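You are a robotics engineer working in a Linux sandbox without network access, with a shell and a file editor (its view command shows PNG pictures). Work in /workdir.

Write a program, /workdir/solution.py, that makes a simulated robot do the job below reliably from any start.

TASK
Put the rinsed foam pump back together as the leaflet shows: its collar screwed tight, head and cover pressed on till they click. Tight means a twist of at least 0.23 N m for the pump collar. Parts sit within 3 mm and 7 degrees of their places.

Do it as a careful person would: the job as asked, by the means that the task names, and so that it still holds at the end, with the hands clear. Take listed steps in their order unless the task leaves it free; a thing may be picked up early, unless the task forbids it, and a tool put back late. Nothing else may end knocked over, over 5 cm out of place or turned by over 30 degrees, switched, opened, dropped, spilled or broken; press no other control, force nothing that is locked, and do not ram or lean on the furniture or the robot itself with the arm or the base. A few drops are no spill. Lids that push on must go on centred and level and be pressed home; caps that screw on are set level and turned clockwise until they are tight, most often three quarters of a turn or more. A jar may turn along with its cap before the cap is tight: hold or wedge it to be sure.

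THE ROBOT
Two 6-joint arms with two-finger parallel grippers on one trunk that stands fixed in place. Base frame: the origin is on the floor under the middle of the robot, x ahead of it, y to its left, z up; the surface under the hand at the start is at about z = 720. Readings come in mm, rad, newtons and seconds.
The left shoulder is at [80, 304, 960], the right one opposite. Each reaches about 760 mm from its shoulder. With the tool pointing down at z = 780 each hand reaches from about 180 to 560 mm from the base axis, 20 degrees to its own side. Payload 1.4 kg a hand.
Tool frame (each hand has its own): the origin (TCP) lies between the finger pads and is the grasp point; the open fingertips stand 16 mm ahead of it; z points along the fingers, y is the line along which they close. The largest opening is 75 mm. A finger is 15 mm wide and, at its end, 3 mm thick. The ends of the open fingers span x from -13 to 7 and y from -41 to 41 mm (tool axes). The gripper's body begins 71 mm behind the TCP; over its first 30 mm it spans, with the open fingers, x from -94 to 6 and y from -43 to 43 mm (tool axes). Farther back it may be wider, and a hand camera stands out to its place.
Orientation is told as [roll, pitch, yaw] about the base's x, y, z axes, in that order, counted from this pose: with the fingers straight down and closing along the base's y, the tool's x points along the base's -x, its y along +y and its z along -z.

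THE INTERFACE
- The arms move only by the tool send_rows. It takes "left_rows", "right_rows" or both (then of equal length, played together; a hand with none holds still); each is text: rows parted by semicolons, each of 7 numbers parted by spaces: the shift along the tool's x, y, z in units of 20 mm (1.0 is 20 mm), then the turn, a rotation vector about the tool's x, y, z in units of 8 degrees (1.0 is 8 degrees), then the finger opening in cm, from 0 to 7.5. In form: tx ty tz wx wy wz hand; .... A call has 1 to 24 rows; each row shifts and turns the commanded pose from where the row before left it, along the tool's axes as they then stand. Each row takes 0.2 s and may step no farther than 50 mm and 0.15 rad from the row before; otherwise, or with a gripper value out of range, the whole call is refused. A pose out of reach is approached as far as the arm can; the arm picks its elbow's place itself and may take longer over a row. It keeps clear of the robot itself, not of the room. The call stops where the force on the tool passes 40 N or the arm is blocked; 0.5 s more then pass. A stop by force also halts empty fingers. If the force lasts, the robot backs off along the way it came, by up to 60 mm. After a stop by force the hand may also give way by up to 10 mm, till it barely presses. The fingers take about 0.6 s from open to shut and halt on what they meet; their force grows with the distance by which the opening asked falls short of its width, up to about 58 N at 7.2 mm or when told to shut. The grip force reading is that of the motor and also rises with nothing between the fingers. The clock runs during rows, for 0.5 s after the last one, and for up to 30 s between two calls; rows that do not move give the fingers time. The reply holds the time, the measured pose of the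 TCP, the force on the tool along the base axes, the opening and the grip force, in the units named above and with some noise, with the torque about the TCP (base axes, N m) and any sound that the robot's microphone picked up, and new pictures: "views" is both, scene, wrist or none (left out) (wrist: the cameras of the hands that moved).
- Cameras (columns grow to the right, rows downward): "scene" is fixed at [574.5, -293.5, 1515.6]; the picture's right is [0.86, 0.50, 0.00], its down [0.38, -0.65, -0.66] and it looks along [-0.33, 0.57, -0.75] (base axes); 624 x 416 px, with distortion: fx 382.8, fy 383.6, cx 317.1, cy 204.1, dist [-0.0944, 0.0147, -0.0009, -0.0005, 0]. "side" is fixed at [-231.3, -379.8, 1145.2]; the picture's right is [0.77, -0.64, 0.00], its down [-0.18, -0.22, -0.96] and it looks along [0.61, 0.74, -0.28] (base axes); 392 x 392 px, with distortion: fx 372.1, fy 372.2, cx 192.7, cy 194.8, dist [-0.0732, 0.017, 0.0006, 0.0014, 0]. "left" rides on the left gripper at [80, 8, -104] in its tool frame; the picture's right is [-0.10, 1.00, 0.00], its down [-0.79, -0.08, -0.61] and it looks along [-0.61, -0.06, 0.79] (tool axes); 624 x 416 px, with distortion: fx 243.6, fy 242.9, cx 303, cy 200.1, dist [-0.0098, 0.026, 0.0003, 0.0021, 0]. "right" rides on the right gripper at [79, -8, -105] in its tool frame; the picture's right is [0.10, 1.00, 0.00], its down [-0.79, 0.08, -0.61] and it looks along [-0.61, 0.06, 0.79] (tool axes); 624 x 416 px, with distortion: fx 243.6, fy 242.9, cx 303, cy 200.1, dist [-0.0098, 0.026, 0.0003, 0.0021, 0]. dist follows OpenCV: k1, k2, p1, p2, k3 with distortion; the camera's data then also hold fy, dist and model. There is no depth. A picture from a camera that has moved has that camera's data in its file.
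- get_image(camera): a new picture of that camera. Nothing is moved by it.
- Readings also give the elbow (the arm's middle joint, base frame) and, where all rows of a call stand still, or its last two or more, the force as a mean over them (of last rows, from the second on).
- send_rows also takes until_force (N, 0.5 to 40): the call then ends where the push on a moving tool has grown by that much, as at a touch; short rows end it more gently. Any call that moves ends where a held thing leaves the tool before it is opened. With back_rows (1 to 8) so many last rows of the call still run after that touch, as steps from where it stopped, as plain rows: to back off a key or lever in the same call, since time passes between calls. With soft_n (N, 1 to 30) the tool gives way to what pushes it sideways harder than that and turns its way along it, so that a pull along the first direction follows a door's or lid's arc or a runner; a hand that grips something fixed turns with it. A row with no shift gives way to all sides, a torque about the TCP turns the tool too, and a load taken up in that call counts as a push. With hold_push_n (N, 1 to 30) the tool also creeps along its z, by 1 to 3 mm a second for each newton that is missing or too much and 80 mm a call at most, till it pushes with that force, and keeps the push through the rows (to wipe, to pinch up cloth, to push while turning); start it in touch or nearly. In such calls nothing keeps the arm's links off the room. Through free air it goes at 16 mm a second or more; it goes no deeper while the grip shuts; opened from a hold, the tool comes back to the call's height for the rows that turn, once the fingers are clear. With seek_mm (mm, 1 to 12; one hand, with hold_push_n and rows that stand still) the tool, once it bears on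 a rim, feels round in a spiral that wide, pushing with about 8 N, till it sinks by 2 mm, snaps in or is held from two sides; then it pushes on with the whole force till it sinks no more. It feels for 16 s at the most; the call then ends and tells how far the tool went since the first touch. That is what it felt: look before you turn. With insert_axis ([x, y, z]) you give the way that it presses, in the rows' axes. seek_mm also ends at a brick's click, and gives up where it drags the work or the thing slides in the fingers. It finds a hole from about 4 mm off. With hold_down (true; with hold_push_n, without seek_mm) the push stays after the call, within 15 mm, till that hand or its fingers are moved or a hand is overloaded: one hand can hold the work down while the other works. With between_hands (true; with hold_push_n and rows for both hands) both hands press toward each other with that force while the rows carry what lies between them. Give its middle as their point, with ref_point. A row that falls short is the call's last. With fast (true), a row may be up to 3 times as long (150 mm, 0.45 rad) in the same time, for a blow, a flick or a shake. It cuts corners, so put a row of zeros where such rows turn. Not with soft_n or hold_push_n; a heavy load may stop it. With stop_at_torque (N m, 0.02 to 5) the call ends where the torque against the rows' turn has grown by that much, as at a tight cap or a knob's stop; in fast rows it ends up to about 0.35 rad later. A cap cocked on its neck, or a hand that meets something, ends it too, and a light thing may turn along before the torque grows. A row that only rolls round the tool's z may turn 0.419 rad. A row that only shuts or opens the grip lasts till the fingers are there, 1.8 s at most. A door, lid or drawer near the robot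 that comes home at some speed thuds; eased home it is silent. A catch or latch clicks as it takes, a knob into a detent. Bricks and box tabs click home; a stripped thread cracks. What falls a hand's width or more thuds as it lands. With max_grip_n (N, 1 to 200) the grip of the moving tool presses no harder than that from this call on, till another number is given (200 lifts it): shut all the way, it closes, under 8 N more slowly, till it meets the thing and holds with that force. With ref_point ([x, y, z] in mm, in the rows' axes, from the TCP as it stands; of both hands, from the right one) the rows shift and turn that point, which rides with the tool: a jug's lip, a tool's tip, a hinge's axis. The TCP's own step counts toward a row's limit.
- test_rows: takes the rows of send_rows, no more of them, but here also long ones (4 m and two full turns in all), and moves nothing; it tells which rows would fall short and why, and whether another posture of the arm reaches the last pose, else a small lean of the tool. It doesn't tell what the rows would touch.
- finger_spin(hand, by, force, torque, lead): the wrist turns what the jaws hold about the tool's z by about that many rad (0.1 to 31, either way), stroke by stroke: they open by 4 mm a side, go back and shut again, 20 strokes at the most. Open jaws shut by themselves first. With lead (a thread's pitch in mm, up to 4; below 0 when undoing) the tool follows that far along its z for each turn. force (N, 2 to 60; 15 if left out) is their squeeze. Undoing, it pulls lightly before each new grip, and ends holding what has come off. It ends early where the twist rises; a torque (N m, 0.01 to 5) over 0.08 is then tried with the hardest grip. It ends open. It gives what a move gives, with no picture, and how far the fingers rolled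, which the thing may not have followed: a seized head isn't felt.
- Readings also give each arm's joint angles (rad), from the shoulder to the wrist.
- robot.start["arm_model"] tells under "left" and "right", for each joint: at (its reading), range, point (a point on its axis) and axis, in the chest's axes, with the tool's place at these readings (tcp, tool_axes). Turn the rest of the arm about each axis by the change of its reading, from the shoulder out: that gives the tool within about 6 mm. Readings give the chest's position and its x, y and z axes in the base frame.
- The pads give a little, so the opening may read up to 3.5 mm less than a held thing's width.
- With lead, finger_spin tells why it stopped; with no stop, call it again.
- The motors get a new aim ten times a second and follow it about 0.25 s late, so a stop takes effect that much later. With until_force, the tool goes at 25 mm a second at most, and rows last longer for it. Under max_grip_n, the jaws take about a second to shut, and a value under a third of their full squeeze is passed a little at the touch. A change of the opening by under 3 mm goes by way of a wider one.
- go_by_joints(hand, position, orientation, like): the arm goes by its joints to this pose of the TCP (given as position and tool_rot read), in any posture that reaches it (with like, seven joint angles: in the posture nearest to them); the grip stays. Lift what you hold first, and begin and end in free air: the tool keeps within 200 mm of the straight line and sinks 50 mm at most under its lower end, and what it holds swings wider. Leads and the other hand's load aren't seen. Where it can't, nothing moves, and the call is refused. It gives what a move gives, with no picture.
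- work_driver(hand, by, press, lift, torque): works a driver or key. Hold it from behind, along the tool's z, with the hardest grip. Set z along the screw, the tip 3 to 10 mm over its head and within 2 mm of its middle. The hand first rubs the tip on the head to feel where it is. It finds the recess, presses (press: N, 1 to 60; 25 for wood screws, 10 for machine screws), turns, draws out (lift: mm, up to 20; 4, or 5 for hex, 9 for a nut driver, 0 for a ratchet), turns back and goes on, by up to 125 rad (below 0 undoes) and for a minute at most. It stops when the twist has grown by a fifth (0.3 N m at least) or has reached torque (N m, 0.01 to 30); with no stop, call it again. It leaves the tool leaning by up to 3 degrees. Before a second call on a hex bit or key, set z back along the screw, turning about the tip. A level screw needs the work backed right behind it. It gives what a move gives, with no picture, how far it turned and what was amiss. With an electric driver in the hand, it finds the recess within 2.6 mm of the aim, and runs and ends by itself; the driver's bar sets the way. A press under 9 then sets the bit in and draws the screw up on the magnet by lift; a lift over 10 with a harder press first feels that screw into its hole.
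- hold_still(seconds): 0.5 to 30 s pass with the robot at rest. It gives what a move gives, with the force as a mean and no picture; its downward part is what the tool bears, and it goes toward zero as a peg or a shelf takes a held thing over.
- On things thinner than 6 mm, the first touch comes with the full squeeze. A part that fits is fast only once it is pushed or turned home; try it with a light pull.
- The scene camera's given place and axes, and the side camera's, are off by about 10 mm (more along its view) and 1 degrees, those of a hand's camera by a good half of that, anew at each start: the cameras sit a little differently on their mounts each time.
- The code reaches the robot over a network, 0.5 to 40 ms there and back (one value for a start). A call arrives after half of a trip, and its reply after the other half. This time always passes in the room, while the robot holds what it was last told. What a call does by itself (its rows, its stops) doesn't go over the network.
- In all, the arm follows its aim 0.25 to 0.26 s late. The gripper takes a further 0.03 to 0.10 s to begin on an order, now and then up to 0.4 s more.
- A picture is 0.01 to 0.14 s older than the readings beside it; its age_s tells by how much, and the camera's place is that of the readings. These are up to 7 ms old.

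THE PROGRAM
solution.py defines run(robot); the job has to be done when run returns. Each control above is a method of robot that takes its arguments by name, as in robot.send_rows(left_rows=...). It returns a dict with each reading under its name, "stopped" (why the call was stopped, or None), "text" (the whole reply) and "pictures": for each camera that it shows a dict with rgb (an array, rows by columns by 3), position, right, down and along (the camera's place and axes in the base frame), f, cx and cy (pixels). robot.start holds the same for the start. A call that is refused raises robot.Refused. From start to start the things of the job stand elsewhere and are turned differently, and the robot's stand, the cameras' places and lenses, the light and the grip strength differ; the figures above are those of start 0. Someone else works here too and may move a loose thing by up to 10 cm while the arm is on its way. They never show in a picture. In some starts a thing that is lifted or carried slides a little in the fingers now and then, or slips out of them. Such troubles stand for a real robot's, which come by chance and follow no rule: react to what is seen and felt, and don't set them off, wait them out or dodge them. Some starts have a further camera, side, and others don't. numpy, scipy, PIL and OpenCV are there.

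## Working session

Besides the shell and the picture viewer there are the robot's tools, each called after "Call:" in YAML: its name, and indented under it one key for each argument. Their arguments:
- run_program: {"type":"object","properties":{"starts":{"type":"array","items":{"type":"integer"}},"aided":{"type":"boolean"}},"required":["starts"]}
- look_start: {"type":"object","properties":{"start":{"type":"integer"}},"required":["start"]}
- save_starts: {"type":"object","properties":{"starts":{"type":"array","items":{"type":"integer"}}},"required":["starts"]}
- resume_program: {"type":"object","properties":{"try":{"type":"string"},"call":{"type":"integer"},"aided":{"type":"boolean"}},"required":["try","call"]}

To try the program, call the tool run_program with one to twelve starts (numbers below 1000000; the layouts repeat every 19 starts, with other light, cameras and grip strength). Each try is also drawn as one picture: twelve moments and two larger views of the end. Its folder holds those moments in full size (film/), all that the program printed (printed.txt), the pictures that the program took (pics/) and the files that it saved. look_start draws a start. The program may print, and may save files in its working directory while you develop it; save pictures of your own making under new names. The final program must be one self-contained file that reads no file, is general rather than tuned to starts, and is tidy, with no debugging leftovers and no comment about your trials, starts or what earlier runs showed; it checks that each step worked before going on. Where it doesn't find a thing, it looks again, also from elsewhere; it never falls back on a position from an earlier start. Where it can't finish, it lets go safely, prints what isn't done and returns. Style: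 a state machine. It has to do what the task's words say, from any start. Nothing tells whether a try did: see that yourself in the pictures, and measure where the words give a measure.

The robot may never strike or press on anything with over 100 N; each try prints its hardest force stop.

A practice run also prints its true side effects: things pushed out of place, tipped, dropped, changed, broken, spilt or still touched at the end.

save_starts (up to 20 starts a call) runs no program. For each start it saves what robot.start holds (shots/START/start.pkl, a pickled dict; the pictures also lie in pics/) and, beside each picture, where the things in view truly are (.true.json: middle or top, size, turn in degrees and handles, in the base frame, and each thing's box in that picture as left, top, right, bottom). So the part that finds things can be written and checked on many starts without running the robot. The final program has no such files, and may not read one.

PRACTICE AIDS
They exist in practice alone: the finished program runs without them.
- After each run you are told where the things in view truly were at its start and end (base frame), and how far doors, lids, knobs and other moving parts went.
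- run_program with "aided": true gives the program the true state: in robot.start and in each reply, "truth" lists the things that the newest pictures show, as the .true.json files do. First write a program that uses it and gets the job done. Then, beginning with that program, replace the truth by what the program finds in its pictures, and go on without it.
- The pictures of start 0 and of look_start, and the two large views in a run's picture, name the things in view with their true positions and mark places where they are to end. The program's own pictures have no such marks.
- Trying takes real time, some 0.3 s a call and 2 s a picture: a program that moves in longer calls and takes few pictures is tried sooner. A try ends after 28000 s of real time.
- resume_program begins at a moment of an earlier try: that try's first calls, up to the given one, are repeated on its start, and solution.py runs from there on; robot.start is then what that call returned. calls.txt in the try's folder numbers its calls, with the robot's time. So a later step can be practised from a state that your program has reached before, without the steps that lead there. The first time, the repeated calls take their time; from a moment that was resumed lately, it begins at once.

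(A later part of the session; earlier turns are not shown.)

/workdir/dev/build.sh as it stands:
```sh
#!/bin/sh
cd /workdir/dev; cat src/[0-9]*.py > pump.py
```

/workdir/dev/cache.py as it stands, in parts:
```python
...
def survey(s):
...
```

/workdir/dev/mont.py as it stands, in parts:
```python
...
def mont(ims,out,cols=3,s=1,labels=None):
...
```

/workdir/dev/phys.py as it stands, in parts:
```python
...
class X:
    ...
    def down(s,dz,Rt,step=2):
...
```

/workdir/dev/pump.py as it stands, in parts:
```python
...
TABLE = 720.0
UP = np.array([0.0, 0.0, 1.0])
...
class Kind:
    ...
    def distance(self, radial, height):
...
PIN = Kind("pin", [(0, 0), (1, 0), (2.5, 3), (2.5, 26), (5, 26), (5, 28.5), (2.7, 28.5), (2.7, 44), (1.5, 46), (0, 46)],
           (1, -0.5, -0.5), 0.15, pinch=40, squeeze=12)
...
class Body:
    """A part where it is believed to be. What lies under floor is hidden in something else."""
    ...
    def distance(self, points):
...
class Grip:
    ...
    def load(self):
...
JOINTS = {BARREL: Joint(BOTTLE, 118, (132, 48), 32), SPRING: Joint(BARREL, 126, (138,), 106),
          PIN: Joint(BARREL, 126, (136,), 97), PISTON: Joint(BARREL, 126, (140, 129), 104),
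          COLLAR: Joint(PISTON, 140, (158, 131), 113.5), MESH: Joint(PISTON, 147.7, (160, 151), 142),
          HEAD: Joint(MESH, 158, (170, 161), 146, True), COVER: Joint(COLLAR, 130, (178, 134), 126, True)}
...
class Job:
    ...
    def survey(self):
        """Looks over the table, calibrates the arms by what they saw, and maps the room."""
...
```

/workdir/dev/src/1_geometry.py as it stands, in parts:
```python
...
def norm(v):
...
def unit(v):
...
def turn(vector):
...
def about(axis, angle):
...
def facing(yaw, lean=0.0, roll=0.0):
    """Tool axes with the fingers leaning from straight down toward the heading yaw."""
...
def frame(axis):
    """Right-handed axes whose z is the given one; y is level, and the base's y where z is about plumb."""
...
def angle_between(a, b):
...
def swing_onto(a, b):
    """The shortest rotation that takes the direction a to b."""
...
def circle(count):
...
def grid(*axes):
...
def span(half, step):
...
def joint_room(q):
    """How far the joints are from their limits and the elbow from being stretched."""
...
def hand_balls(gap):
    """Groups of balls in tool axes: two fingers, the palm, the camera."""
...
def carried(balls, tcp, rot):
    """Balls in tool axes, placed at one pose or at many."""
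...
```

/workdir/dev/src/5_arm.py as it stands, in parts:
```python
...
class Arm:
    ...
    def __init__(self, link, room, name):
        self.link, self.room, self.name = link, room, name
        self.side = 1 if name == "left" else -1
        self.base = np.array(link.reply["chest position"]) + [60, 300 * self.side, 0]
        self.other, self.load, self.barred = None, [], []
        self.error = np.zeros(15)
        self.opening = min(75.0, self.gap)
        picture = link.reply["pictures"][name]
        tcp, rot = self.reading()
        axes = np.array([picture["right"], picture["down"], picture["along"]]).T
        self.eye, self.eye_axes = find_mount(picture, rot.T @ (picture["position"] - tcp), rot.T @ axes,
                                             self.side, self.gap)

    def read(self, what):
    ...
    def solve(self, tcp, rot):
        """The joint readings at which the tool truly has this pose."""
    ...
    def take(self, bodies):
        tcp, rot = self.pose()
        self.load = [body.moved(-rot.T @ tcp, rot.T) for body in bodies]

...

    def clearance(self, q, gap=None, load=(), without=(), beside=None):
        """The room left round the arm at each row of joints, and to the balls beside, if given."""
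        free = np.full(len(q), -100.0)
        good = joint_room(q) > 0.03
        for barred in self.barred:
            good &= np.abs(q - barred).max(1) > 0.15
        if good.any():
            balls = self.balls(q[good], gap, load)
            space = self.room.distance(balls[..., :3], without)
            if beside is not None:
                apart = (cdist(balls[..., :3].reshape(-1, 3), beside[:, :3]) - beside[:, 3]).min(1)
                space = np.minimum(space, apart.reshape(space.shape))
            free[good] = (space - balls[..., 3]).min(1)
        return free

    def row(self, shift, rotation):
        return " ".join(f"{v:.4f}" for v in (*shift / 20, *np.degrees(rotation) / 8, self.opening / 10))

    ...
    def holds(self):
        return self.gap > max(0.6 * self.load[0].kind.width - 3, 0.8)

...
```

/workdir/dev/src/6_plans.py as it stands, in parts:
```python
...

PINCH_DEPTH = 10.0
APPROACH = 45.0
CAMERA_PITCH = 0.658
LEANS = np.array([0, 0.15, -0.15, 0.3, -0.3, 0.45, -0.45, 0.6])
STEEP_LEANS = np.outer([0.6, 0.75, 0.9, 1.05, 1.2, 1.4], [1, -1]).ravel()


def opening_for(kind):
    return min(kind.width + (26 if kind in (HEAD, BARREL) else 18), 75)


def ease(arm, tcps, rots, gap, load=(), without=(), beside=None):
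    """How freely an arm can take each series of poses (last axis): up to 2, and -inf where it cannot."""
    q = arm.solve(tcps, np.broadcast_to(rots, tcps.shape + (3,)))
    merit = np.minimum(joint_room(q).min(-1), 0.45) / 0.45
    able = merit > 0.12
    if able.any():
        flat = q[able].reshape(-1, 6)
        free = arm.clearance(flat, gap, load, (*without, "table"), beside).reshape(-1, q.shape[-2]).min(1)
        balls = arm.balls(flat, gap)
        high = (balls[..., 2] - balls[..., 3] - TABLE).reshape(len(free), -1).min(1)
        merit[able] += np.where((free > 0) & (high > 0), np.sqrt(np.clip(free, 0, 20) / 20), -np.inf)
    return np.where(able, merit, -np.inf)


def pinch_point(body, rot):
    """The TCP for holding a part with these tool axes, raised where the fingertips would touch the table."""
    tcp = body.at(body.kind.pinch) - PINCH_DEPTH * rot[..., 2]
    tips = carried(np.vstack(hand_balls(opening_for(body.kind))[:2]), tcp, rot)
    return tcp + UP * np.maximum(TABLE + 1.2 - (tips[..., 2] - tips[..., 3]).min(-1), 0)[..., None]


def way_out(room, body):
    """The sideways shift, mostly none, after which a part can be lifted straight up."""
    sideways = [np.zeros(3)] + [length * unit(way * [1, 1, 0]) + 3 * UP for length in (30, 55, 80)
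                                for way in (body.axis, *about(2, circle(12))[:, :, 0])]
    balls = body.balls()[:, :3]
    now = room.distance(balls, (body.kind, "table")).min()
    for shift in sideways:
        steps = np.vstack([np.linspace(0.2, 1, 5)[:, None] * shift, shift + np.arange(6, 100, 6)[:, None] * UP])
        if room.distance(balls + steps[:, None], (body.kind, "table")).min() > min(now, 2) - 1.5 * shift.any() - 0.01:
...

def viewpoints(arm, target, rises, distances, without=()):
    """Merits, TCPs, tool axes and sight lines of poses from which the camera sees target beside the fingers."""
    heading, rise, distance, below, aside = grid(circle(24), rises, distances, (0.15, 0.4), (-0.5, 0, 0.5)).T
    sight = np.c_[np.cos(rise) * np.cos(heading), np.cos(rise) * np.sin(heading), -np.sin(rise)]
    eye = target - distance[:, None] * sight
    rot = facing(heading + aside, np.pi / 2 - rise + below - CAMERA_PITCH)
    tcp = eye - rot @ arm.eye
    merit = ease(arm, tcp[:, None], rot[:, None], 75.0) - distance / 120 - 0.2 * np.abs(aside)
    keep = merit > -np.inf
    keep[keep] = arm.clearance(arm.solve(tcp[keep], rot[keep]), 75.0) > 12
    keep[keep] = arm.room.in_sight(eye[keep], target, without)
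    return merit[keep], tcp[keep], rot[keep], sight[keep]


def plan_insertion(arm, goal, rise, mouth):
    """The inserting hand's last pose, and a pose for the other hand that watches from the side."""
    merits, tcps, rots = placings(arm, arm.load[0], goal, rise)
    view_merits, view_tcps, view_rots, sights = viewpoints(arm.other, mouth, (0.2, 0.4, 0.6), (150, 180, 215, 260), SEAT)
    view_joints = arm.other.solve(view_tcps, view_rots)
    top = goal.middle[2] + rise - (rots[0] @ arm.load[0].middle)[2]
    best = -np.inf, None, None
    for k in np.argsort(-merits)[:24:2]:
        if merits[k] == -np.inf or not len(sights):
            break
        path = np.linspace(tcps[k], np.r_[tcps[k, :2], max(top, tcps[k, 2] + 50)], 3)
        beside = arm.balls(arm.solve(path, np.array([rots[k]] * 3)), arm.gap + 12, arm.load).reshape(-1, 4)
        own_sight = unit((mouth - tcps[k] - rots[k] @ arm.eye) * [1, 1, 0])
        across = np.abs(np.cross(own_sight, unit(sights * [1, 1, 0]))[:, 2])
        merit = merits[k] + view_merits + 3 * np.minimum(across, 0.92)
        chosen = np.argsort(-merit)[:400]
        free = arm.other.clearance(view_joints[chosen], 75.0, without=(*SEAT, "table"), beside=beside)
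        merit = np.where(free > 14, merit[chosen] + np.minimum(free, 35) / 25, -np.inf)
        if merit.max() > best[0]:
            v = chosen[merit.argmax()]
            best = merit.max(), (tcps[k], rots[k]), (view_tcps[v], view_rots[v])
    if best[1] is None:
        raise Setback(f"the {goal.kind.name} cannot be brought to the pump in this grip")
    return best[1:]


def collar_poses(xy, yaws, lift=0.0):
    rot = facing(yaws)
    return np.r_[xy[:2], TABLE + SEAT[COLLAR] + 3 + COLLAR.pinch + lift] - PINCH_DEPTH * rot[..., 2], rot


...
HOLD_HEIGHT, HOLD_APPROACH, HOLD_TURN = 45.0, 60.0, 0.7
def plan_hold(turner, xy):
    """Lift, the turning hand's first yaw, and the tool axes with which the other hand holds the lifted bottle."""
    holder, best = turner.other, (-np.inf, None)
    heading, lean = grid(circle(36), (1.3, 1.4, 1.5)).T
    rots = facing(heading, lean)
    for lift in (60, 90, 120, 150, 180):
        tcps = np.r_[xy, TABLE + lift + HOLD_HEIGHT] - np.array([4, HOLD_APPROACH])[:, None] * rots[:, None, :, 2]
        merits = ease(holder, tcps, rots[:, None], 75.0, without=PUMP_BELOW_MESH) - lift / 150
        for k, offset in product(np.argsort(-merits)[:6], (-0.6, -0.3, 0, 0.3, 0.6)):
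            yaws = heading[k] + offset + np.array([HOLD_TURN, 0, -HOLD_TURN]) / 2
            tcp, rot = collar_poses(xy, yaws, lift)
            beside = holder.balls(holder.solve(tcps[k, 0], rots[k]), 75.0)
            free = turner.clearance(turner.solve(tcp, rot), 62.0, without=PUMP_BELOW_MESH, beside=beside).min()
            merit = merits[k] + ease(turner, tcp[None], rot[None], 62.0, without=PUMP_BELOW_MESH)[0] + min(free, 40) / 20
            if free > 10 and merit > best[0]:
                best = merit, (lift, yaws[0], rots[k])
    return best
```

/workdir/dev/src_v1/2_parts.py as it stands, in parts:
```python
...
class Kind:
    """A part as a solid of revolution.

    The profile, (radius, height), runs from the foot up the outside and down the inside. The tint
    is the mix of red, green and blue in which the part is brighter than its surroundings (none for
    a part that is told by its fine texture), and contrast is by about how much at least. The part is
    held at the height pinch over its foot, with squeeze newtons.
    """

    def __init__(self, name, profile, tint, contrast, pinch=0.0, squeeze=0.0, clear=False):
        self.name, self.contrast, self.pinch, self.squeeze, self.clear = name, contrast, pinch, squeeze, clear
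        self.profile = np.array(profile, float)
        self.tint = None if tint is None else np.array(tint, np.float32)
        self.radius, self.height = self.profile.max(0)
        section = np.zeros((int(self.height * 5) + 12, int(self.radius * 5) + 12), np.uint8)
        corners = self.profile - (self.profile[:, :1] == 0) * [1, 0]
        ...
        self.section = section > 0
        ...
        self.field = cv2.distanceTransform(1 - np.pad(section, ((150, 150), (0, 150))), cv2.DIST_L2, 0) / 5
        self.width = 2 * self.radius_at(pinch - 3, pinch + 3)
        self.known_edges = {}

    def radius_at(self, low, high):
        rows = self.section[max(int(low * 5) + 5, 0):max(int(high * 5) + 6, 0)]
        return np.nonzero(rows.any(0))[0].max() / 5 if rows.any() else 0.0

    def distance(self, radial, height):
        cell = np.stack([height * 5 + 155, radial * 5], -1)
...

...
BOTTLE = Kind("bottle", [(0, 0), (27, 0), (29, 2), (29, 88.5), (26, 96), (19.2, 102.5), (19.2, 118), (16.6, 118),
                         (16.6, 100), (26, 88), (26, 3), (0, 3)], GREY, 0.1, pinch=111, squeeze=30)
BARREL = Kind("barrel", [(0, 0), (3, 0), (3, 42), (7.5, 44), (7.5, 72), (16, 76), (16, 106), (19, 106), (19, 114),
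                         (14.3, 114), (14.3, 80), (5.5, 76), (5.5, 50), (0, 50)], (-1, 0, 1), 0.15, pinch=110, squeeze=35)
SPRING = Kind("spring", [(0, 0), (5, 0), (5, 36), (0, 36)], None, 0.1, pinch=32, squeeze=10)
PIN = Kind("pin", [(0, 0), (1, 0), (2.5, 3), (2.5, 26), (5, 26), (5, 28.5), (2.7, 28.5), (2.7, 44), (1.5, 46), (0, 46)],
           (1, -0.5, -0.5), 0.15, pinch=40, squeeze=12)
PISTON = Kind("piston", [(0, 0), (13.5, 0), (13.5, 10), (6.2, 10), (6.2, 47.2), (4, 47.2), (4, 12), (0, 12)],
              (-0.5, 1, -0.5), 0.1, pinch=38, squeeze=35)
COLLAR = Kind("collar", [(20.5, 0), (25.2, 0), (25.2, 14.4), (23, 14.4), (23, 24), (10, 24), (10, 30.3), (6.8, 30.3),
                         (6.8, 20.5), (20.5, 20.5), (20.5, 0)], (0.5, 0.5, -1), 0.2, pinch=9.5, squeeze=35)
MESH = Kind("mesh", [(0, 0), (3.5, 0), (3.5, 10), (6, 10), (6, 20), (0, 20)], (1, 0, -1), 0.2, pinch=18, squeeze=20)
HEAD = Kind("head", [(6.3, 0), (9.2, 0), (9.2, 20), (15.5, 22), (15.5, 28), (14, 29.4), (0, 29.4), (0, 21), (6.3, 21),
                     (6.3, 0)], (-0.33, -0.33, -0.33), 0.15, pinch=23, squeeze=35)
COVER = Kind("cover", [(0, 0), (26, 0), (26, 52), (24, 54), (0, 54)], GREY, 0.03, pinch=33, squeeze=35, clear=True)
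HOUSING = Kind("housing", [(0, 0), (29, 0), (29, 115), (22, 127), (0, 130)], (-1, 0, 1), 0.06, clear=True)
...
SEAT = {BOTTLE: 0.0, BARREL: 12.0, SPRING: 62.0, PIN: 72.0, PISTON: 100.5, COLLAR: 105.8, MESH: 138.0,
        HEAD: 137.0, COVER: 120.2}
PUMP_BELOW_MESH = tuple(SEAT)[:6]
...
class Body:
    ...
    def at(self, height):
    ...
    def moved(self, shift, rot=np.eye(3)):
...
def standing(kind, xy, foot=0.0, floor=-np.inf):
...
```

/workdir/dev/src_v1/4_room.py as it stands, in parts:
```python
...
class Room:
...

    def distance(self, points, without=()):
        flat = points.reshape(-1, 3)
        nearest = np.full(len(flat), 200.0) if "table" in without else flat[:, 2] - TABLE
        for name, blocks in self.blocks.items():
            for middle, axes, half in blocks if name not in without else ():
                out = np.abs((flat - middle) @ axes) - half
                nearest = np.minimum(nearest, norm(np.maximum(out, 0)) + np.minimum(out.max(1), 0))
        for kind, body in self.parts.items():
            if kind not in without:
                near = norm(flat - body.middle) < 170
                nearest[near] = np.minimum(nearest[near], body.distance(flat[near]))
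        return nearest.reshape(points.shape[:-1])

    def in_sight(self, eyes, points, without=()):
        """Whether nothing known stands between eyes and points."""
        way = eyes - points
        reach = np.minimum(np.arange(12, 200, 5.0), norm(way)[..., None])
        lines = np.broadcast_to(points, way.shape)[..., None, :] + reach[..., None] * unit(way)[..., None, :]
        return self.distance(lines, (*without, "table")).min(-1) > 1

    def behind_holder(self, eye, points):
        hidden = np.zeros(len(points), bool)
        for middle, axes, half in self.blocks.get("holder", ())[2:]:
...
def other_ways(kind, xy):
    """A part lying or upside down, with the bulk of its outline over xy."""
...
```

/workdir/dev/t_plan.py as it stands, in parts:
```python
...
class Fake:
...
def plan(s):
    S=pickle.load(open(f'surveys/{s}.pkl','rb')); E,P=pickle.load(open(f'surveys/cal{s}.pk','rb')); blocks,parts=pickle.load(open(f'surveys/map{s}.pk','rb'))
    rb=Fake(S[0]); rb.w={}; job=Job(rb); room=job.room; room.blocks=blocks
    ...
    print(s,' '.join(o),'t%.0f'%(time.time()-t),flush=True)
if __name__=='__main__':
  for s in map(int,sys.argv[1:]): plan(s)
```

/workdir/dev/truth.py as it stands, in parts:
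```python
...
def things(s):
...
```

```bash
cd /workdir/dev; cat t_ortho.py | head -40; cat > t_top.py <<'E'
from t_plan import *
def setup(s):
    S=pickle.load(open(f'surveys/{s}.pkl','rb')); E,P=pickle.load(open(f'surveys/cal{s}.pk','rb')); blocks,parts=pickle.load(open(f'surveys/map{s}.pk','rb'))
    rb=Fake(S[0]); rb.w={}; job=Job(rb); room=job.room; room.blocks=blocks
    for a,e in zip(job.arms,E): a.error=e
    room.parts={k:Body(k,*parts[k.name]) for k in SEAT}
    if s==14: _,_,_,T=survey(s); room.parts[SPRING]=Body(SPRING,T['spring'][0]['c'],UP)
    return job
def top(room,label):
    g=grid(np.arange(700,100,-2.),np.arange(600,-250,-2.)); im=np.zeros((len(g),3),np.uint8)+40
    for z,c in ((723,(90,90,90)),(732,(150,150,150)),(750,(120,200,120)),(790,(80,160,255)),(845,(80,80,255))):
        im[room.distance(np.c_[g,np.full(len(g),z)],('table',))<1.5]=c
    im=im.reshape(300,-1,3).copy()
    for k,b in room.parts.items(): cv2.putText(im,k.name[:3],(int((600-b.middle[1])/2)+4,int((700-b.middle[0])/2)),0,0.35,(255,255,255))
    cv2.putText(im,str(label),(4,16),0,0.6,(0,255,255)); return im
if __name__=='__main__':
    from mont import mont
    mont([top(setup(s).room,s) for s in map(int,sys.argv[1:])],'/tmp/top.png',4)
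E
python3 t_top.py 4 6 8 9 10 12 14 16
```

```text
from cache import *; from mont import mont
def ortho(views,origin,ex,ey,xr,yr,sc=3,n=3,tick=10):
    xs=np.arange(xr[0],xr[1],1/sc); ys=np.arange(yr[0],yr[1],1/sc)
    pts=origin+xs[None,:,None]*ex+ys[:,None,None]*ey; acc=[];ws=[]
    for v in views:
        u=v.project(pts); w=sample(v.open,u)*(200/norm(pts-v.eye))**n
        acc.append(np.stack([sample(np.ascontiguousarray(v.rgb[:,:,c]),u) for c in (2,1,0)],-1)*w[...,None]); ws.append(w)
    im=sum(acc)/(sum(ws)[...,None]+1e-9); im=(255*np.clip(im*0.55,0,1)**0.8).astype(np.uint8).copy()
    for x in range(-1000,1000,tick):
        c=int((x-xr[0])*sc); r=int((x-yr[0])*sc); big=x%(5*tick)==0
        cv2.line(im,(c,0),(c,14 if big else 6),(0,0,255)); cv2.line(im,(0,r),(14 if big else 6,r),(0,0,255))
        if big: cv2.putText(im,str(x),(c+2,24),0,0.4,(0,0,255)); cv2.putText(im,str(x),(16,r+4),0,0.4,(0,0,255))
    return im
if __name__=='__main__':
    ims=[]
    for s in (13,2):
        arms,views,P,T=survey(s); h=T['holder'][0]; A=about(2,h['y']+np.pi/2)
        for z in (725,740,804): ims.append(ortho(views,np.r_[P['pin'],z],A[:,0],A[:,1],(-85,175),(-45,45)))
    mont([ims[i] for i in (0,3,1,4,2,5)],'/workdir/pics/m.png',2)
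    ims=[]
    for s in (13,7):
        arms,views,P,T=survey(s); h=T['leaflet'][0]; A=about(2,h['y']+np.pi/2)
        ims.append(ortho(views,np.r_[h['c'][:2],720]-96*A[:,0],A[:,1],A@LEAFLET_SLOPE,(-260,260),(-30,200),1.5))
    mont(ims,'/workdir/pics/n.png',2)
```

View /tmp/top.png

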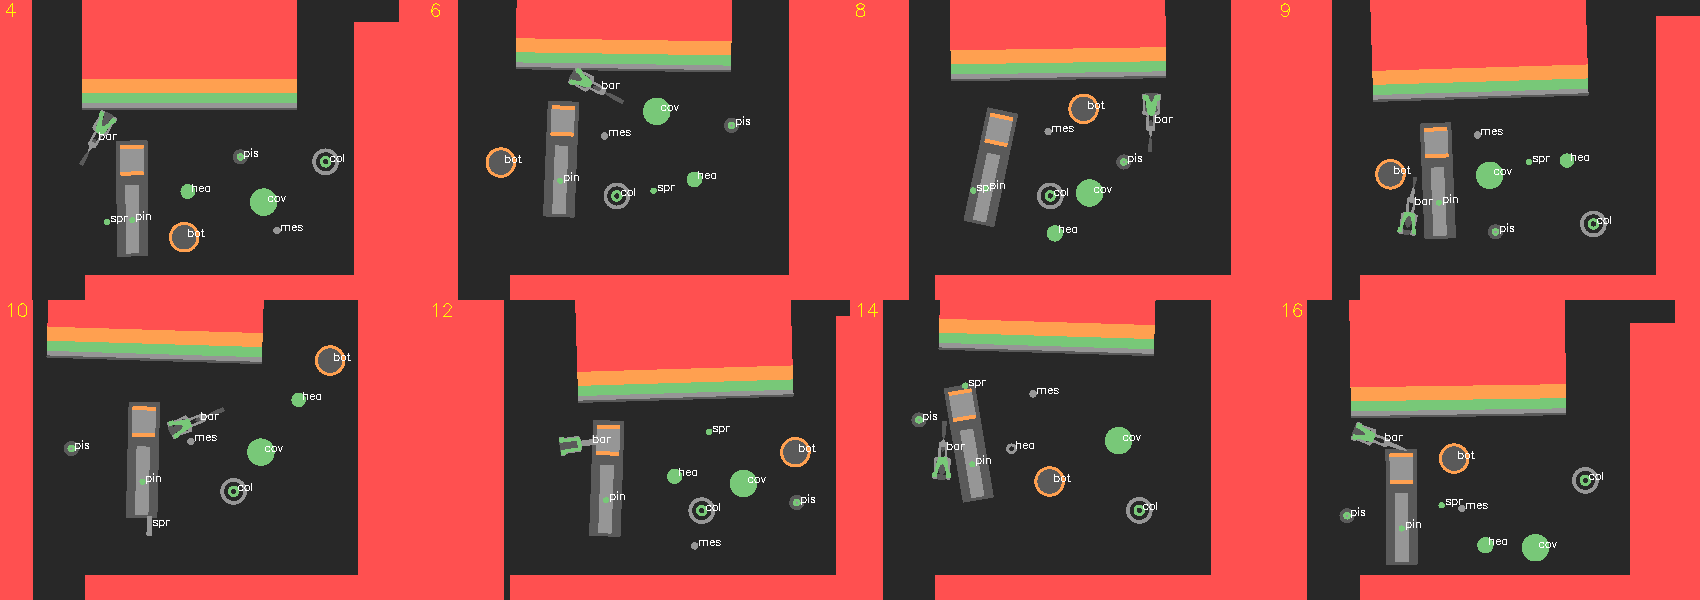

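```bash
cd /workdir/dev; python3 - <<'E'
p='src/6_plans.py'; s=open(p).read()
a=s.index('PINCH_DEPTH'); b=s.index('def viewpoints')
s=s[:a]+'''PINCH_DEPTH = 10.0
APPROACH = 45.0
CAMERA_PITCH = 0.658
WORK_SPOT = np.array([335.0, 150.0])


def ease(arm, tcps, rots, gap, without=(), beside=None):
    """How freely an arm can take each series of poses (last axis): up to 2, and -inf where it cannot."""
    q = arm.solve(tcps, np.broadcast_to(rots, tcps.shape + (3,)))
    merit = np.minimum(joint_room(q).min(-1), 0.45) / 0.45
    able, free = merit > 0.12, np.full(merit.shape, 20.0)
    for k in range(q.shape[-2]):
        free[able] = np.minimum(free[able], arm.clearance(q[able, k], gap, (), without, beside, low=True))
        able &= free > 0
    return np.where(able, merit + np.sqrt(np.abs(free) / 20), -np.inf)


def way_out(room, body):
    """The sideways shift, mostly none, after which a part can be lifted straight up."""
    sideways = [np.zeros(3)] + [length * unit(way * [1, 1, 0]) + 3 * UP for length in (10, 30, 55, 80)
                                for way in (body.axis, *about(2, circle(12))[:, :, 0])]
    balls = body.balls()[:, :3]
    now = room.distance(balls, (body.kind, "table")).min()
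    for shift in sideways:
        steps = np.vstack([np.linspace(0.2, 1, 5)[:, None] * shift, shift + np.arange(6, 100, 6)[:, None] * UP])
        if room.distance(balls + steps[:, None], (body.kind, "table")).min() > min(now, 3) - 1.0:
            return shift
    return sideways[0]


@dataclass
class Grip:
    """A way to take a part: at the height pinch, with the fingers set aside along the tool's x."""
    arm: Arm
    body: Body
    pinch: float
    play: float
    aside: float = 0.0
    rot: np.ndarray = None
    merit: float = 0.0

    @property
    def width(self):
        return self.body.kind.width_at(self.pinch)

    @property
    def opening(self):
        return min(self.width + self.play, 75)

    @property
    def tcp(self):
        """Raised where the fingertips would touch the table."""
        tcp = self.body.at(self.pinch) + self.rot @ [self.aside, 0, -PINCH_DEPTH]
        tips = carried(np.vstack(hand_balls(self.opening)[:2]), tcp, self.rot)
        return tcp + UP * np.maximum(TABLE + 1.2 - (tips[..., 2] - tips[..., 3]).min(-1), 0)[..., None]

    @property
    def load(self):
        return self.body.moved(-self.rot.T @ self.tcp, self.rot.T)

    def on(self, body):
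        return replace(self, body=body, rot=swing_onto(self.body.axis, body.axis) @ self.rot)

    def leanings(self, nozzle):
        """This grip at its best for each lean of the fingers against the part's axis."""
        body = self.body
        heading, lean = grid(circle(36), span(np.pi, 0.15)).T
        rot = frame(body.axis) @ facing(heading, lean)
        keep = (np.abs(rot[:, 2, 1]) < 0.2) & (rot[:, 2, 2] < -0.3)
        if nozzle is not None:
            keep &= np.abs(rot[:, :, 1] @ nozzle) < 0.6
        rot, lean = rot[keep], lean[keep]
        tcp, out = replace(self, rot=rot).tcp, way_out(self.arm.room, body)
        shut = carried(np.vstack(hand_balls(self.width + 1.5)), tcp, rot)
        poses = np.stack([tcp, *(tcp - back * rot[:, :, 2] for back in (APPROACH / 2, APPROACH))], 1)
        merit = np.minimum(ease(self.arm, poses, rot[:, None], self.opening, (body.kind,)),
                           ease(self.arm, tcp[:, None] + out + np.array([0 * UP, 25 * UP, 50 * UP]), rot[:, None],
                                self.width, (body.kind,)))
        merit -= 2 * np.abs(rot[:, 2, 1]) + 0.5 * (1 + rot[:, 2, 2]) + 1.5 * np.abs(np.sin(lean)) * body.upright
        merit[(body.distance(shut[..., :3]) - shut[..., 3]).min(1) < 0] = -np.inf
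        best = [np.nonzero(lean == value)[0][merit[lean == value].argmax()] for value in np.unique(lean)]
        return [replace(self, rot=rot[k], merit=self.merit + merit[k]) for k in best if merit[k] > -np.inf]


def placings(arm, load, width, goal, rise):
    """Merits, TCPs and tool axes for bringing a held part down to goal from rise above it.

    Where the opened fingers would meet the pump, the poses end that much higher.
    """
    rot = turn(circle(36)[:, None] * goal.axis) @ frame(goal.axis) @ frame(load.axis).T
    tcp = goal.middle - rot @ load.middle
    gap, without, lift = width + 8, (load.kind,), 0.0
    if goal.upright and goal.at(0)[2] > TABLE + 10:
        fingers, lifts = carried(np.vstack(hand_balls(gap)[:2]), tcp[0], rot[0]), np.arange(0, 60, 0.5)
        free = (arm.room.distance(fingers[:, :3] + lifts[:, None, None] * UP, without) - fingers[:, 3]).min(1)
        lift = lifts[free < 1.5].max(initial=-0.5) + 0.5
    tcp = tcp + lift * UP
    merit = ease(arm, tcp[:, None] + np.array([4, 25, max(rise - lift, 50)])[:, None] * UP, rot[:, None], gap, without)
    return merit - 5 * np.abs(rot[:, 2, 1]), tcp, rot


def best_grip(arms, body, pinches, goals, rise, nozzle=None):
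    """The best grip that leads to one of the goals (pairs of merit and Body), and that goal.

    Narrower openings and grips beside the part's middle are tried where the room is tight.
    """
    best = -np.inf, None, None
    ends = [body] + [replace(body, axis=-body.axis)] * (body.kind is SPRING and not body.upright)
    for play, aside, cost in ((22, 0, 0.0), (11, 0, 0.5), (11, 3, 0.9), (11, -3, 0.9)):
        for arm, end, pinch in product(arms, ends, pinches):
            handicap = cost + 0.5 * (arm.side < 0)
            if best[0] > max(worth for worth, _ in goals) + 3.4 - handicap:
                continue
            grips = Grip(arm, end, pinch, play, aside, merit=-handicap).leanings(nozzle)
            for grip, (worth, goal) in product(sorted(grips, key=lambda grip: -grip.merit), goals):
                if grip.merit + worth + 2 > best[0]:
                    total = grip.merit + worth + placings(arm, grip.load, grip.width, goal, rise)[0].max()
                    best = max(best, (total, grip, goal), key=lambda option: option[0])
    return best


def spot_merit(room, kind, xy):
    """How good places are for setting a part down: clear of other things, and handy for both arms."""
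    points = np.c_[xy, np.full(len(xy), TABLE + 15)]
    free = room.distance(points, (kind, "table")) - kind.radius
    return np.minimum(free, 55) / 30 - 3 * (free < 12) - (norm(xy - WORK_SPOT) / 130) ** 2


def free_spots(room, kind, count):
    xy = grid(np.arange(250, 450, 10), np.arange(-40, 340, 10))
    merit = spot_merit(room, kind, xy)
    for _ in range(count):
        yield merit.max(), xy[merit.argmax()]
        merit[norm(xy - xy[merit.argmax()]) < 50] = -np.inf


def waysides(arms, body, seat, rise):
    """Merits and poses in which a part may be set down, to be taken from there in a better grip."""
    room, kind = arms[0].room, body.kind
    spots = list(free_spots(room, kind, 4))
    found = [(merit + 3, standing(kind, xy)) for merit, xy in spots if kind.height < 5 * kind.profile[1, 0]]
    lying = []
    for merit, xy in spots if not body.upright else ():
        for rest in list(other_ways(kind, xy))[::2]:
            if abs(rest.axis[2]) < 0.9 and room.distance(rest.balls()[:, :3], (kind, "table")).min() > 14:
                grips = Grip(arms[0], rest, kind.pinch, 22).leanings(None)
                onward = [grip.merit + placings(grip.arm, grip.load, grip.width, seat, rise)[0].max() for grip in grips]
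                lying += [(merit / 2 + max(onward) - 3, rest)] if onward and max(onward) > -np.inf else []
        if len(lying) > 5:
            break
    return found + sorted(lying, key=lambda option: -option[0])[:8]


'''+s[b:]
s=s.replace("placings(arm, arm.load[0], goal, rise)","placings(arm, arm.load[0], arm.gap, goal, rise)")
a=s.index('def collar_poses')
s=s[:a]+'''def collar_poses(xy, yaws, lift=0.0, lean=0.0):
    rot = facing(yaws, lean)
    return np.r_[xy[:2], TABLE + SEAT[COLLAR] + 3 + COLLAR.pinch + lift] - PINCH_DEPTH * rot[..., 2], rot


def stroke_range(arm, xy):
    """The widest run of yaws through which a hand can turn the collar, from the highest down."""
    yaws = np.arctan2(*(xy - arm.base[:2])[::-1]) - span(2.4, 0.07)
    tcp, rot = collar_poses(xy, yaws)
    able = ease(arm, tcp[:, None] + np.array([0 * UP, 45 * UP]), rot[:, None], 75.0, SEAT) > 0.9
    runs = np.split(np.arange(len(yaws)), np.nonzero(np.diff(able))[0] + 1)
    return yaws[max(runs, key=lambda run: able[run].sum())] if able.any() else yaws[:0]


HOLD_APPROACH, HOLD_TURN = 60.0, 0.6


@dataclass
class Hold:
    """How one hand holds the bottle, at xy and lift over the table, while the other turns the collar."""
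    turner: Arm
    xy: np.ndarray
    lift: float
    height: float
    rot: np.ndarray
    yaw: float
    lean: float


def plan_hold(turner, spot):
    """A Hold with the bottle on the table where there is room for that, else with the pump lifted."""
    holder, best = turner.other, (-np.inf, None)
    heading, lean = grid(circle(36), (1.1, 1.2, 1.3, 1.4, 1.5)).T
    rots = facing(heading, lean)
    stations = [(spot, 0, height) for height in (62, 70, 78)]
    stations += product((spot, *grid((330, 390), (80, 160))), (70, 130), [45])
    for xy, lift, height in stations:
        worth = -(1.5 + lift / 150 + norm(xy - spot) / 150) * (lift > 0)
        if worth + 6 < best[0]:
            continue
        tcps = np.r_[xy, TABLE + lift + height] - np.array([4, HOLD_APPROACH])[:, None] * rots[:, None, :, 2]
        merits = worth + ease(holder, tcps, rots[:, None], 75.0, PUMP_BELOW_MESH)
        merits[holder.clearance(holder.solve(tcps[:, 0], rots), 75.0, without=PUMP_BELOW_MESH) < 4] = -np.inf
        for k in np.argsort(-merits)[:8]:
            if merits[k] + 4 <= best[0]:
                break
            middle, tilt = grid(heading[k] + span(0.6, 0.3), (0, -0.25, -0.5)).T
            tcp, rot = collar_poses(xy, middle[:, None] + [HOLD_TURN / 2, 0, -HOLD_TURN / 2], lift, tilt[:, None])
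            beside = holder.balls(holder.solve(tcps[k, 0], rots[k]), 75.0)
            free = turner.clearance(turner.solve(tcp, rot).reshape(-1, 6), 62.0, (), PUMP_BELOW_MESH, beside)
            free = free.reshape(-1, 3).min(1)
            merit = merits[k] + ease(turner, tcp, rot, 62.0, PUMP_BELOW_MESH) + np.minimum(free, 30) / 15 + tilt
            merit[free < 10] = -np.inf
            j = merit.argmax()
            if merit[j] > best[0]:
                best = merit[j], Hold(turner, xy, lift, height, rots[k], middle[j] + HOLD_TURN / 2, tilt[j])
    return best


'''
open(p,'w').write(s)

p='src/5_arm.py'; s=open(p).read()
a=s.index('    def clearance('); b=s.index('    def row(')
s=s[:a]+'''    def clearance(self, q, gap=None, load=(), without=(), beside=None, low=False):
        """The room left round the arm at each row of joints, and to the balls beside, if given.

        With low, being close to the table does not count as long as it is not touched.
        """
        free = np.full(len(q), -100.0)
        good = joint_room(q) > 0.03
        for barred in self.barred:
            good &= np.abs(q - barred).max(1) > 0.15
        if good.any():
            balls = self.balls(q[good], gap, load)
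            space = self.room.distance(balls[..., :3], (*without, "table") if low else without)
            space[balls[..., 2] - balls[..., 3] < TABLE - 2 * len(load)] = 0
            if beside is not None:
                apart = (cdist(balls[..., :3].reshape(-1, 3), beside[:, :3]) - beside[:, 3]).min(1)
                space = np.minimum(space, apart.reshape(space.shape))
            free[good] = (space - balls[..., 3]).min(1)
        return free

'''+s[b:]
s=s.replace("space[balls[..., 2] - balls[..., 3] < TABLE - 2 * len(load)] = 0","space = np.where(balls[..., 2] - balls[..., 3] < TABLE, np.minimum(space, balls[..., 2] - TABLE), space)")
s=s.replace("return self.gap > max(0.6 * self.load[0].kind.width - 3, 0.8)","return self.gap > max(0.6 * self.held_gap - 0.5, 0.6)")
s=s.replace("        self.load = [body.moved(-rot.T @ tcp, rot.T) for body in bodies]","        self.load, self.held_gap = [body.moved(-rot.T @ tcp, rot.T) for body in bodies], self.gap")
s=s.replace("self.other, self.load, self.barred = None, [], []","self.other, self.load, self.held_gap, self.barred = None, [], 0.0, []")
open(p,'w').write(s)

p='src/4_room.py'; s=open(p).read()
a=s.index('    def distance('); b=s.index('    def in_sight(')
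s=s[:a]+'''    def distance(self, points, without=()):
        """From each point to the nearest thing, up to 90 mm."""
        flat = points.reshape(-1, 3)
        nearest = np.full(len(flat), 90.0) if "table" in without else np.minimum(flat[:, 2] - TABLE, 90)
        x, y, z = np.ascontiguousarray(flat.T)

        def within(middle, reach):
            return np.nonzero((z < middle[2] + reach[2]) & (np.abs(x - middle[0]) < reach[0])
                              & (np.abs(y - middle[1]) < reach[1]))[0]

        for name, blocks in self.blocks.items():
            for middle, axes, half in blocks if name not in without else ():
                near = within(middle, np.abs(axes) @ half + 90)
                out = np.abs(axes.T @ (flat[near] - middle).T) - half[:, None]
                nearest[near] = np.minimum(nearest[near], norm(np.maximum(out, 0).T) + np.minimum(out.max(0), 0))
        for kind, body in self.parts.items():
            if kind not in without:
                near = within(body.middle, np.abs(body.axis) * kind.height / 2 + kind.radius + 90)
                nearest[near] = np.minimum(nearest[near], body.distance(flat[near]))
        return nearest.reshape(points.shape[:-1])

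'''+s[b:]
open(p,'w').write(s)

p='src/2_parts.py'; s=open(p).read()
s=s.replace('''held at the height pinch over its foot, with squeeze newtons.
    """

    def __init__(self, name, profile, tint, contrast, pinch=0.0, squeeze=0.0, clear=False):
        self.name, self.contrast, self.pinch, self.squeeze, self.clear = name, contrast, pinch, squeeze, clear
''','''held with squeeze newtons at the first of the heights pinches, and at any of them to be set down again.
    """

    def __init__(self, name, profile, tint, contrast, pinches=(0.0,), squeeze=0.0, clear=False):
        self.name, self.contrast, self.squeeze, self.clear = name, contrast, squeeze, clear
        self.pinches, self.pinch = pinches, pinches[0]
''')
s=s.replace('''        self.width = 2 * self.radius_at(pinch - 3, pinch + 3)
        self.known_edges = {}
''','''        self.known_edges = {}

    def width_at(self, height):
        return 2 * self.radius_at(height - 3, height + 3)
''')
for a,b in (("pinch=111,","pinches=(111, 75, 45),"),("pinch=110,","pinches=(110, 88, 60),"),("pinch=32,","pinches=(32, 18),"),("pinch=40,","pinches=(40, 14),"),("pinch=38,","pinches=(38, 24),"),("pinch=9.5,","pinches=(9.5,),"),("pinch=18,","pinches=(18, 14),"),("pinch=23,","pinches=(23,),"),("pinch=33,","pinches=(33, 20),")):
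    assert a in s; s=s.replace(a,b)
open(p,'w').write(s)
E
sh build.sh; cat > t_grip.py <<'E'
from t_top import *
for s in map(int,sys.argv[1:]):
    job=setup(s); room=job.room; arms=job.arms; o=[]; t0=time.time()
    b=room.parts[BOTTLE]; sp=list(free_spots(room,BOTTLE,3)); own=spot_merit(room,BOTTLE,b.middle[None,:2])[0]
    if own>min(sp[0][0]-0.8,0.5): xy=b.middle[:2]; o.append('stay%s'%xy.round())
    else:
        m,g,goal=best_grip(arms,b,BOTTLE.pinches[:1],[(m,standing(BOTTLE,xy)) for m,xy in sp],60); xy=goal.middle[:2]; o.append('put%s%s%.1f'%(g.arm.name[0],xy.round(),m))
    room.parts[BOTTLE]=standing(BOTTLE,xy)
    for kind in list(SEAT)[1:]:
        body=room.parts[kind]; seat=standing(kind,xy,SEAT[kind]); rise=JOINTS[kind].levels[0]+15-SEAT[kind]; t=time.time()
        m,g,goal=best_grip(arms,body,[kind.pinch],[(0,seat)],rise); tag=''
        if m<1.5:
            m2,g2,goal=best_grip(arms,body,kind.pinches,waysides(arms,body,seat,rise),60); tag='(%.1f)SHIFT'%m; m,g=m2,g2
        if m<3 or tag: o.append('%s:%s'%(kind.name[:3],tag+('%s p%d o%d a%d l%.2f m%.1f t%.0f'%(g.arm.name[0],g.pinch,g.play,g.aside,angle_between(-g.rot[:,2],g.body.axis),m,time.time()-t) if g else 'NONE!!')))
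        room.parts[kind]=seat
        if kind is COLLAR:
            t=time.time(); m,h=plan_hold(arms[0],xy); o.append('[hold %s t%.0f]'%(h and '%.1f lift%d h%d d%d lean%.2f %.2f'%(m,h.lift,h.height,norm(h.xy-xy),h.lean,np.arccos(-h.rot[2,2])),time.time()-t))
    print(s,' | '.join(o),'T%.0f'%(time.time()-t0),flush=True)
E
time sh both.sh t_grip.py
```

```text
0 putl[250.  80.]4.1 | [hold 1.9 lift70 h45 d113 lean-0.25 1.40 t2] | cov:l p33 o22 a0 l0.60 m2.8 t1 T5
1 stay[348. 245.] | bar:l p110 o22 a0 l1.35 m2.2 t2 | [hold 2.7 lift70 h45 d0 lean-0.25 1.40 t3] T7
2 stay[385. 214.] | [hold 2.7 lift70 h45 d0 lean0.00 1.40 t3] T6
3 putl[250. 120.]4.7 | bar:l p110 o22 a0 l1.20 m2.8 t1 | [hold 2.2 lift70 h45 d89 lean-0.25 1.40 t3] T6
4 stay[226. 233.] | bar:(-inf)SHIFTl p88 o22 a0 l1.65 m2.2 t5 | col:l p9 o22 a0 l0.45 m2.7 t1 | [hold 2.2 lift70 h45 d0 lean-0.25 1.30 t3] T10
5 stay[256. 228.] | col:l p9 o22 a0 l0.60 m2.4 t1 | [hold 2.7 lift70 h45 d0 lean-0.25 1.30 t2] T5
6 putl[250.  90.]4.3 | bar:(-inf)SHIFTl p60 o22 a0 l1.50 m3.9 t3 | [hold 1.0 lift70 h45 d80 lean-0.25 1.30 t2] T8
7 stay[258. 106.] | bar:l p110 o22 a0 l1.20 m2.9 t0 | [hold 1.3 lift70 h45 d90 lean-0.25 1.30 t2] T4
8 putl[270.   0.]4.1 | bar:(-inf)SHIFTl p110 o22 a0 l1.80 m4.1 t3 | [hold 1.6 lift70 h45 d200 lean0.00 1.40 t2] T7
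9 putl[290.  80.]4.7 | bar:(-inf)SHIFTl p110 o22 a0 l1.65 m3.7 t2 | [hold 2.1 lift130 h45 d0 lean0.00 1.40 t3] T7
10 putl[280.  10.]3.3 | bar:l p110 o22 a0 l1.20 m2.4 t1 | spr:(-inf)SHIFTl p18 o22 a0 l1.35 m3.9 t4 | [hold 1.4 lift70 h45 d86 lean-0.25 1.30 t2] T9
11 putl[420. 140.]5.2 | bar:l p110 o22 a0 l1.35 m2.9 t0 | spr:l p32 o22 a0 l0.45 m2.6 t1 | [hold 2.7 lift70 h45 d0 lean0.00 1.40 t3] T7
12 putl[270. 150.]3.8 | bar:(-inf)SHIFTl p88 o22 a0 l1.80 m3.2 t5 | [hold 2.3 lift130 h45 d0 lean0.00 1.40 t3] T11
13 stay[231. 226.] | bar:l p110 o22 a0 l0.90 m2.8 t1 | [hold 2.3 lift70 h45 d0 lean-0.50 1.30 t2] T5
Traceback (most recent call last):
  File "/workdir/dev/t_grip.py", line 13, in <module>
    m2,g2,goal=best_grip(arms,body,kind.pinches,waysides(arms,body,seat,rise),60); tag='(%.1f)SHIFT'%m; m,g=m2,g2
               ~~~~~~~~~^^^^^^^^^^^^^^^^^^^^^^^^^^^^^^^^^^^^^^^^^^^^^^^^^^^^^^^^^
  File "/workdir/dev/pump.py", line 1231, in best_grip
    if best[0] > max(worth for worth, _ in goals) + 3.4 - handicap:
                 ~~~^^^^^^^^^^^^^^^^^^^^^^^^^^^^^
ValueError: max() iterable argument is empty
real	1m17.462s
user	1m43.074s
sys	0m3.131s
```

```bash
cd /workdir/dev; cat > t_hold.py <<'E'
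from t_top import *
def mirror(turner,spot):
    holder,best=turner.other,(-np.inf,None)
    heading, lean = grid(circle(36), (1.1, 1.2, 1.3, 1.4)).T
    rots = facing(heading, lean)
    for height in (62,70,78):
        tcps = np.r_[spot, TABLE + height] - np.array([4, HOLD_APPROACH])[:, None] * rots[:, None, :, 2]
        merits = ease(holder, tcps, rots[:, None], 75.0, PUMP_BELOW_MESH)
        merits[holder.clearance(holder.solve(tcps[:, 0], rots), 75.0, without=PUMP_BELOW_MESH) < 4] = -np.inf
        for k in np.argsort(-merits)[:8]:
            if merits[k]==-np.inf: break
            middle, tilt = grid(circle(24), (-0.75,-0.5,-0.25,0,0.5,0.8,1.0,1.2,1.35)).T
            tcp, rot = collar_poses(spot, middle[:, None] + [HOLD_TURN / 2, 0, -HOLD_TURN / 2], 0, tilt[:, None])
            beside = holder.balls(holder.solve(tcps[k, 0], rots[k]), 75.0)
            free = turner.clearance(turner.solve(tcp, rot).reshape(-1, 6), 62.0, (), PUMP_BELOW_MESH, beside).reshape(-1, 3).min(1)
            merit = merits[k] + ease(turner, tcp, rot, 62.0, PUMP_BELOW_MESH) + np.minimum(free, 30) / 15 -0.3*abs(tilt)
            merit[free < 4] = -np.inf; j=merit.argmax()
            if merit[j]>best[0]: best=merit[j],'h%d hold(%.1f %.1f m%.1f) turn(%.1f %.2f) free %.0f'%(height,heading[k],lean[k],merits[k],middle[j],tilt[j],free[j])
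    return best
job=setup(13); room=job.room
for k in list(SEAT)[:6]: room.parts.pop(k)
room.parts={}; room.blocks.pop('holder')
for xy in grid((260,330,400),(0,100,200)):
    print(xy,mirror(job.arms[0],xy),mirror(job.arms[1],xy))
E
python3 t_hold.py
```

```text
[260.   0.] (-inf, None) (-inf, None)
[260. 100.] (-inf, None) (np.float64(3.5706956271069776), 'h62 hold(4.7 1.1 m1.6) turn(1.6 1.00) free 4')
[260. 200.] (np.float64(3.718206368434097), 'h62 hold(1.6 1.1 m2.0) turn(1.6 -0.50) free 4') (-inf, None)
[330.   0.] (-inf, None) (-inf, None)
[330. 100.] (np.float64(4.004912108321926), 'h62 hold(1.0 1.1 m1.9) turn(1.0 -0.50) free 4') (np.float64(3.9306285660545432), 'h62 hold(4.7 1.1 m2.0) turn(1.6 1.00) free 4')
[330. 200.] (np.float64(4.007979572055721), 'h62 hold(1.0 1.1 m2.0) turn(1.0 -0.50) free 4') (-inf, None)
[400.   0.] (-inf, None) (-inf, None)
[400. 100.] (-inf, None) (np.float64(3.92742948499722), 'h62 hold(4.7 1.1 m2.0) turn(1.6 1.00) free 4')
[400. 200.] (np.float64(3.5615579341705774), 'h62 hold(1.0 1.1 m2.0) turn(1.0 -0.50) free 4') (-inf, None)
```

```bash
cd /workdir/dev; python3 - <<'E'
p='src/6_plans.py'; s=open(p).read()
s=s.replace("max(worth for worth, _ in goals) + 3.4","max((worth for worth, _ in goals), default=-9) + 3.4")
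s=s.replace('''    stations = [(spot, 0, height) for height in (62, 70, 78)]
    stations += product((spot, *grid((330, 390), (80, 160))), (70, 130), [45])
    for xy, lift, height in stations:
        worth = -(1.5 + lift / 150 + norm(xy - spot) / 150) * (lift > 0)
''','''    for xy, lift in product((spot, *grid((330, 390), (80, 160))), (50, 80, 130)):
        worth = -lift / 150 - norm(xy - spot) / 150
''').replace("TABLE + lift + height]","TABLE + lift + HOLD_HEIGHT]").replace("HOLD_APPROACH, HOLD_TURN = 60.0, 0.6","HOLD_HEIGHT, HOLD_APPROACH, HOLD_TURN = 42.0, 60.0, 0.6").replace("    height: float\n    rot","    rot").replace("lift, height, rots[k]","lift, rots[k]").replace("(1.1, 1.2, 1.3, 1.4, 1.5)","(1.3, 1.4, 1.5)")
s=s.replace('''"""A Hold with the bottle on the table where there is room for that, else with the pump lifted."""''','''"""The merit of the best Hold, and that Hold. There is room for both hands only with the pump lifted."""''')
open(p,'w').write(s)
E
sh build.sh; sed -i 's/ h%d d%d lean/ d%d lean/; s/h.lift,h.height,/h.lift,/' t_grip.py; python3 t_grip.py 14 15 16 17 18; python3 - <<'E'
from t_top import *
job=setup(14); room=job.room; sp=room.parts[SPRING]; m,A,h=room.blocks['holder'][0]; o=room.parts[PIN].middle
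print((sp.middle-np.r_[o[:2],720])@A, room.distance(sp.at(32),('holder',SPRING,'table')), sp.middle)
T=things(14); print(T['spring'],T['holder'],T['pin'],T['leaflet'])
E
```

```text
14 stay[338. 202.] | spr:(-inf)SHIFTNONE!! | [hold 4.2 lift50 d0 lean-0.25 1.30 t2] T6
15 putl[340. 220.]4.1 | [hold 4.2 lift50 d0 lean-0.25 1.30 t2] | mes:l p18 o22 a0 l0.45 m2.6 t1 T5
16 putl[330. 130.]5.8 | bar:(-inf)SHIFTl p88 o22 a0 l1.65 m3.4 t2 | [hold 4.2 lift80 d30 lean0.00 1.40 t3] | cov:l p33 o22 a0 l0.30 m2.9 t0 T7
17 putl[250. 170.]5.4 | [hold 4.0 lift130 d0 lean0.00 1.40 t2] T4
18 stay[317. 222.] | bar:l p110 o22 a0 l1.20 m2.6 t0 | col:l p9 o22 a0 l0.45 m2.7 t0 | [hold 4.0 lift80 d95 lean0.00 1.50 t3] T6
[157.5 -12.1  23. ] 68.04273462806725 [529.6 370.6 743. ]
[{'name': 'pump spring', 'centre': [521.0, 381.0, 743.0], 'size': [10.0, 10.0, 36.0], 'yaw': -160.0, 'tilt': 0, 'foot_top_z': [725.0, 761.0]}] [{'name': 'parts holder', 'centre': [408.0, 371.0, 762.0], 'size': [60.0, 230.0, 84.0], 'yaw': -78.0, 'tilt': 0, 'foot_top_z': [720.0, 804.0], 'box': [177, 179, 238, 226]}] [{'name': 'valve pin', 'centre': [364.0, 362.0, 748.0], 'size': [10.0, 10.0, 46.0], 'yaw': -78.0, 'tilt': 0, 'foot_top_z': [725.0, 771.0]}] [{'name': 'leaflet', 'centre': [689.0, 220.0, 853.0], 'size': [420.0, 193.0, 265.0], 'yaw': -90.0, 'tilt': 0, 'foot_top_z': [720.0, 985.0]}]
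```

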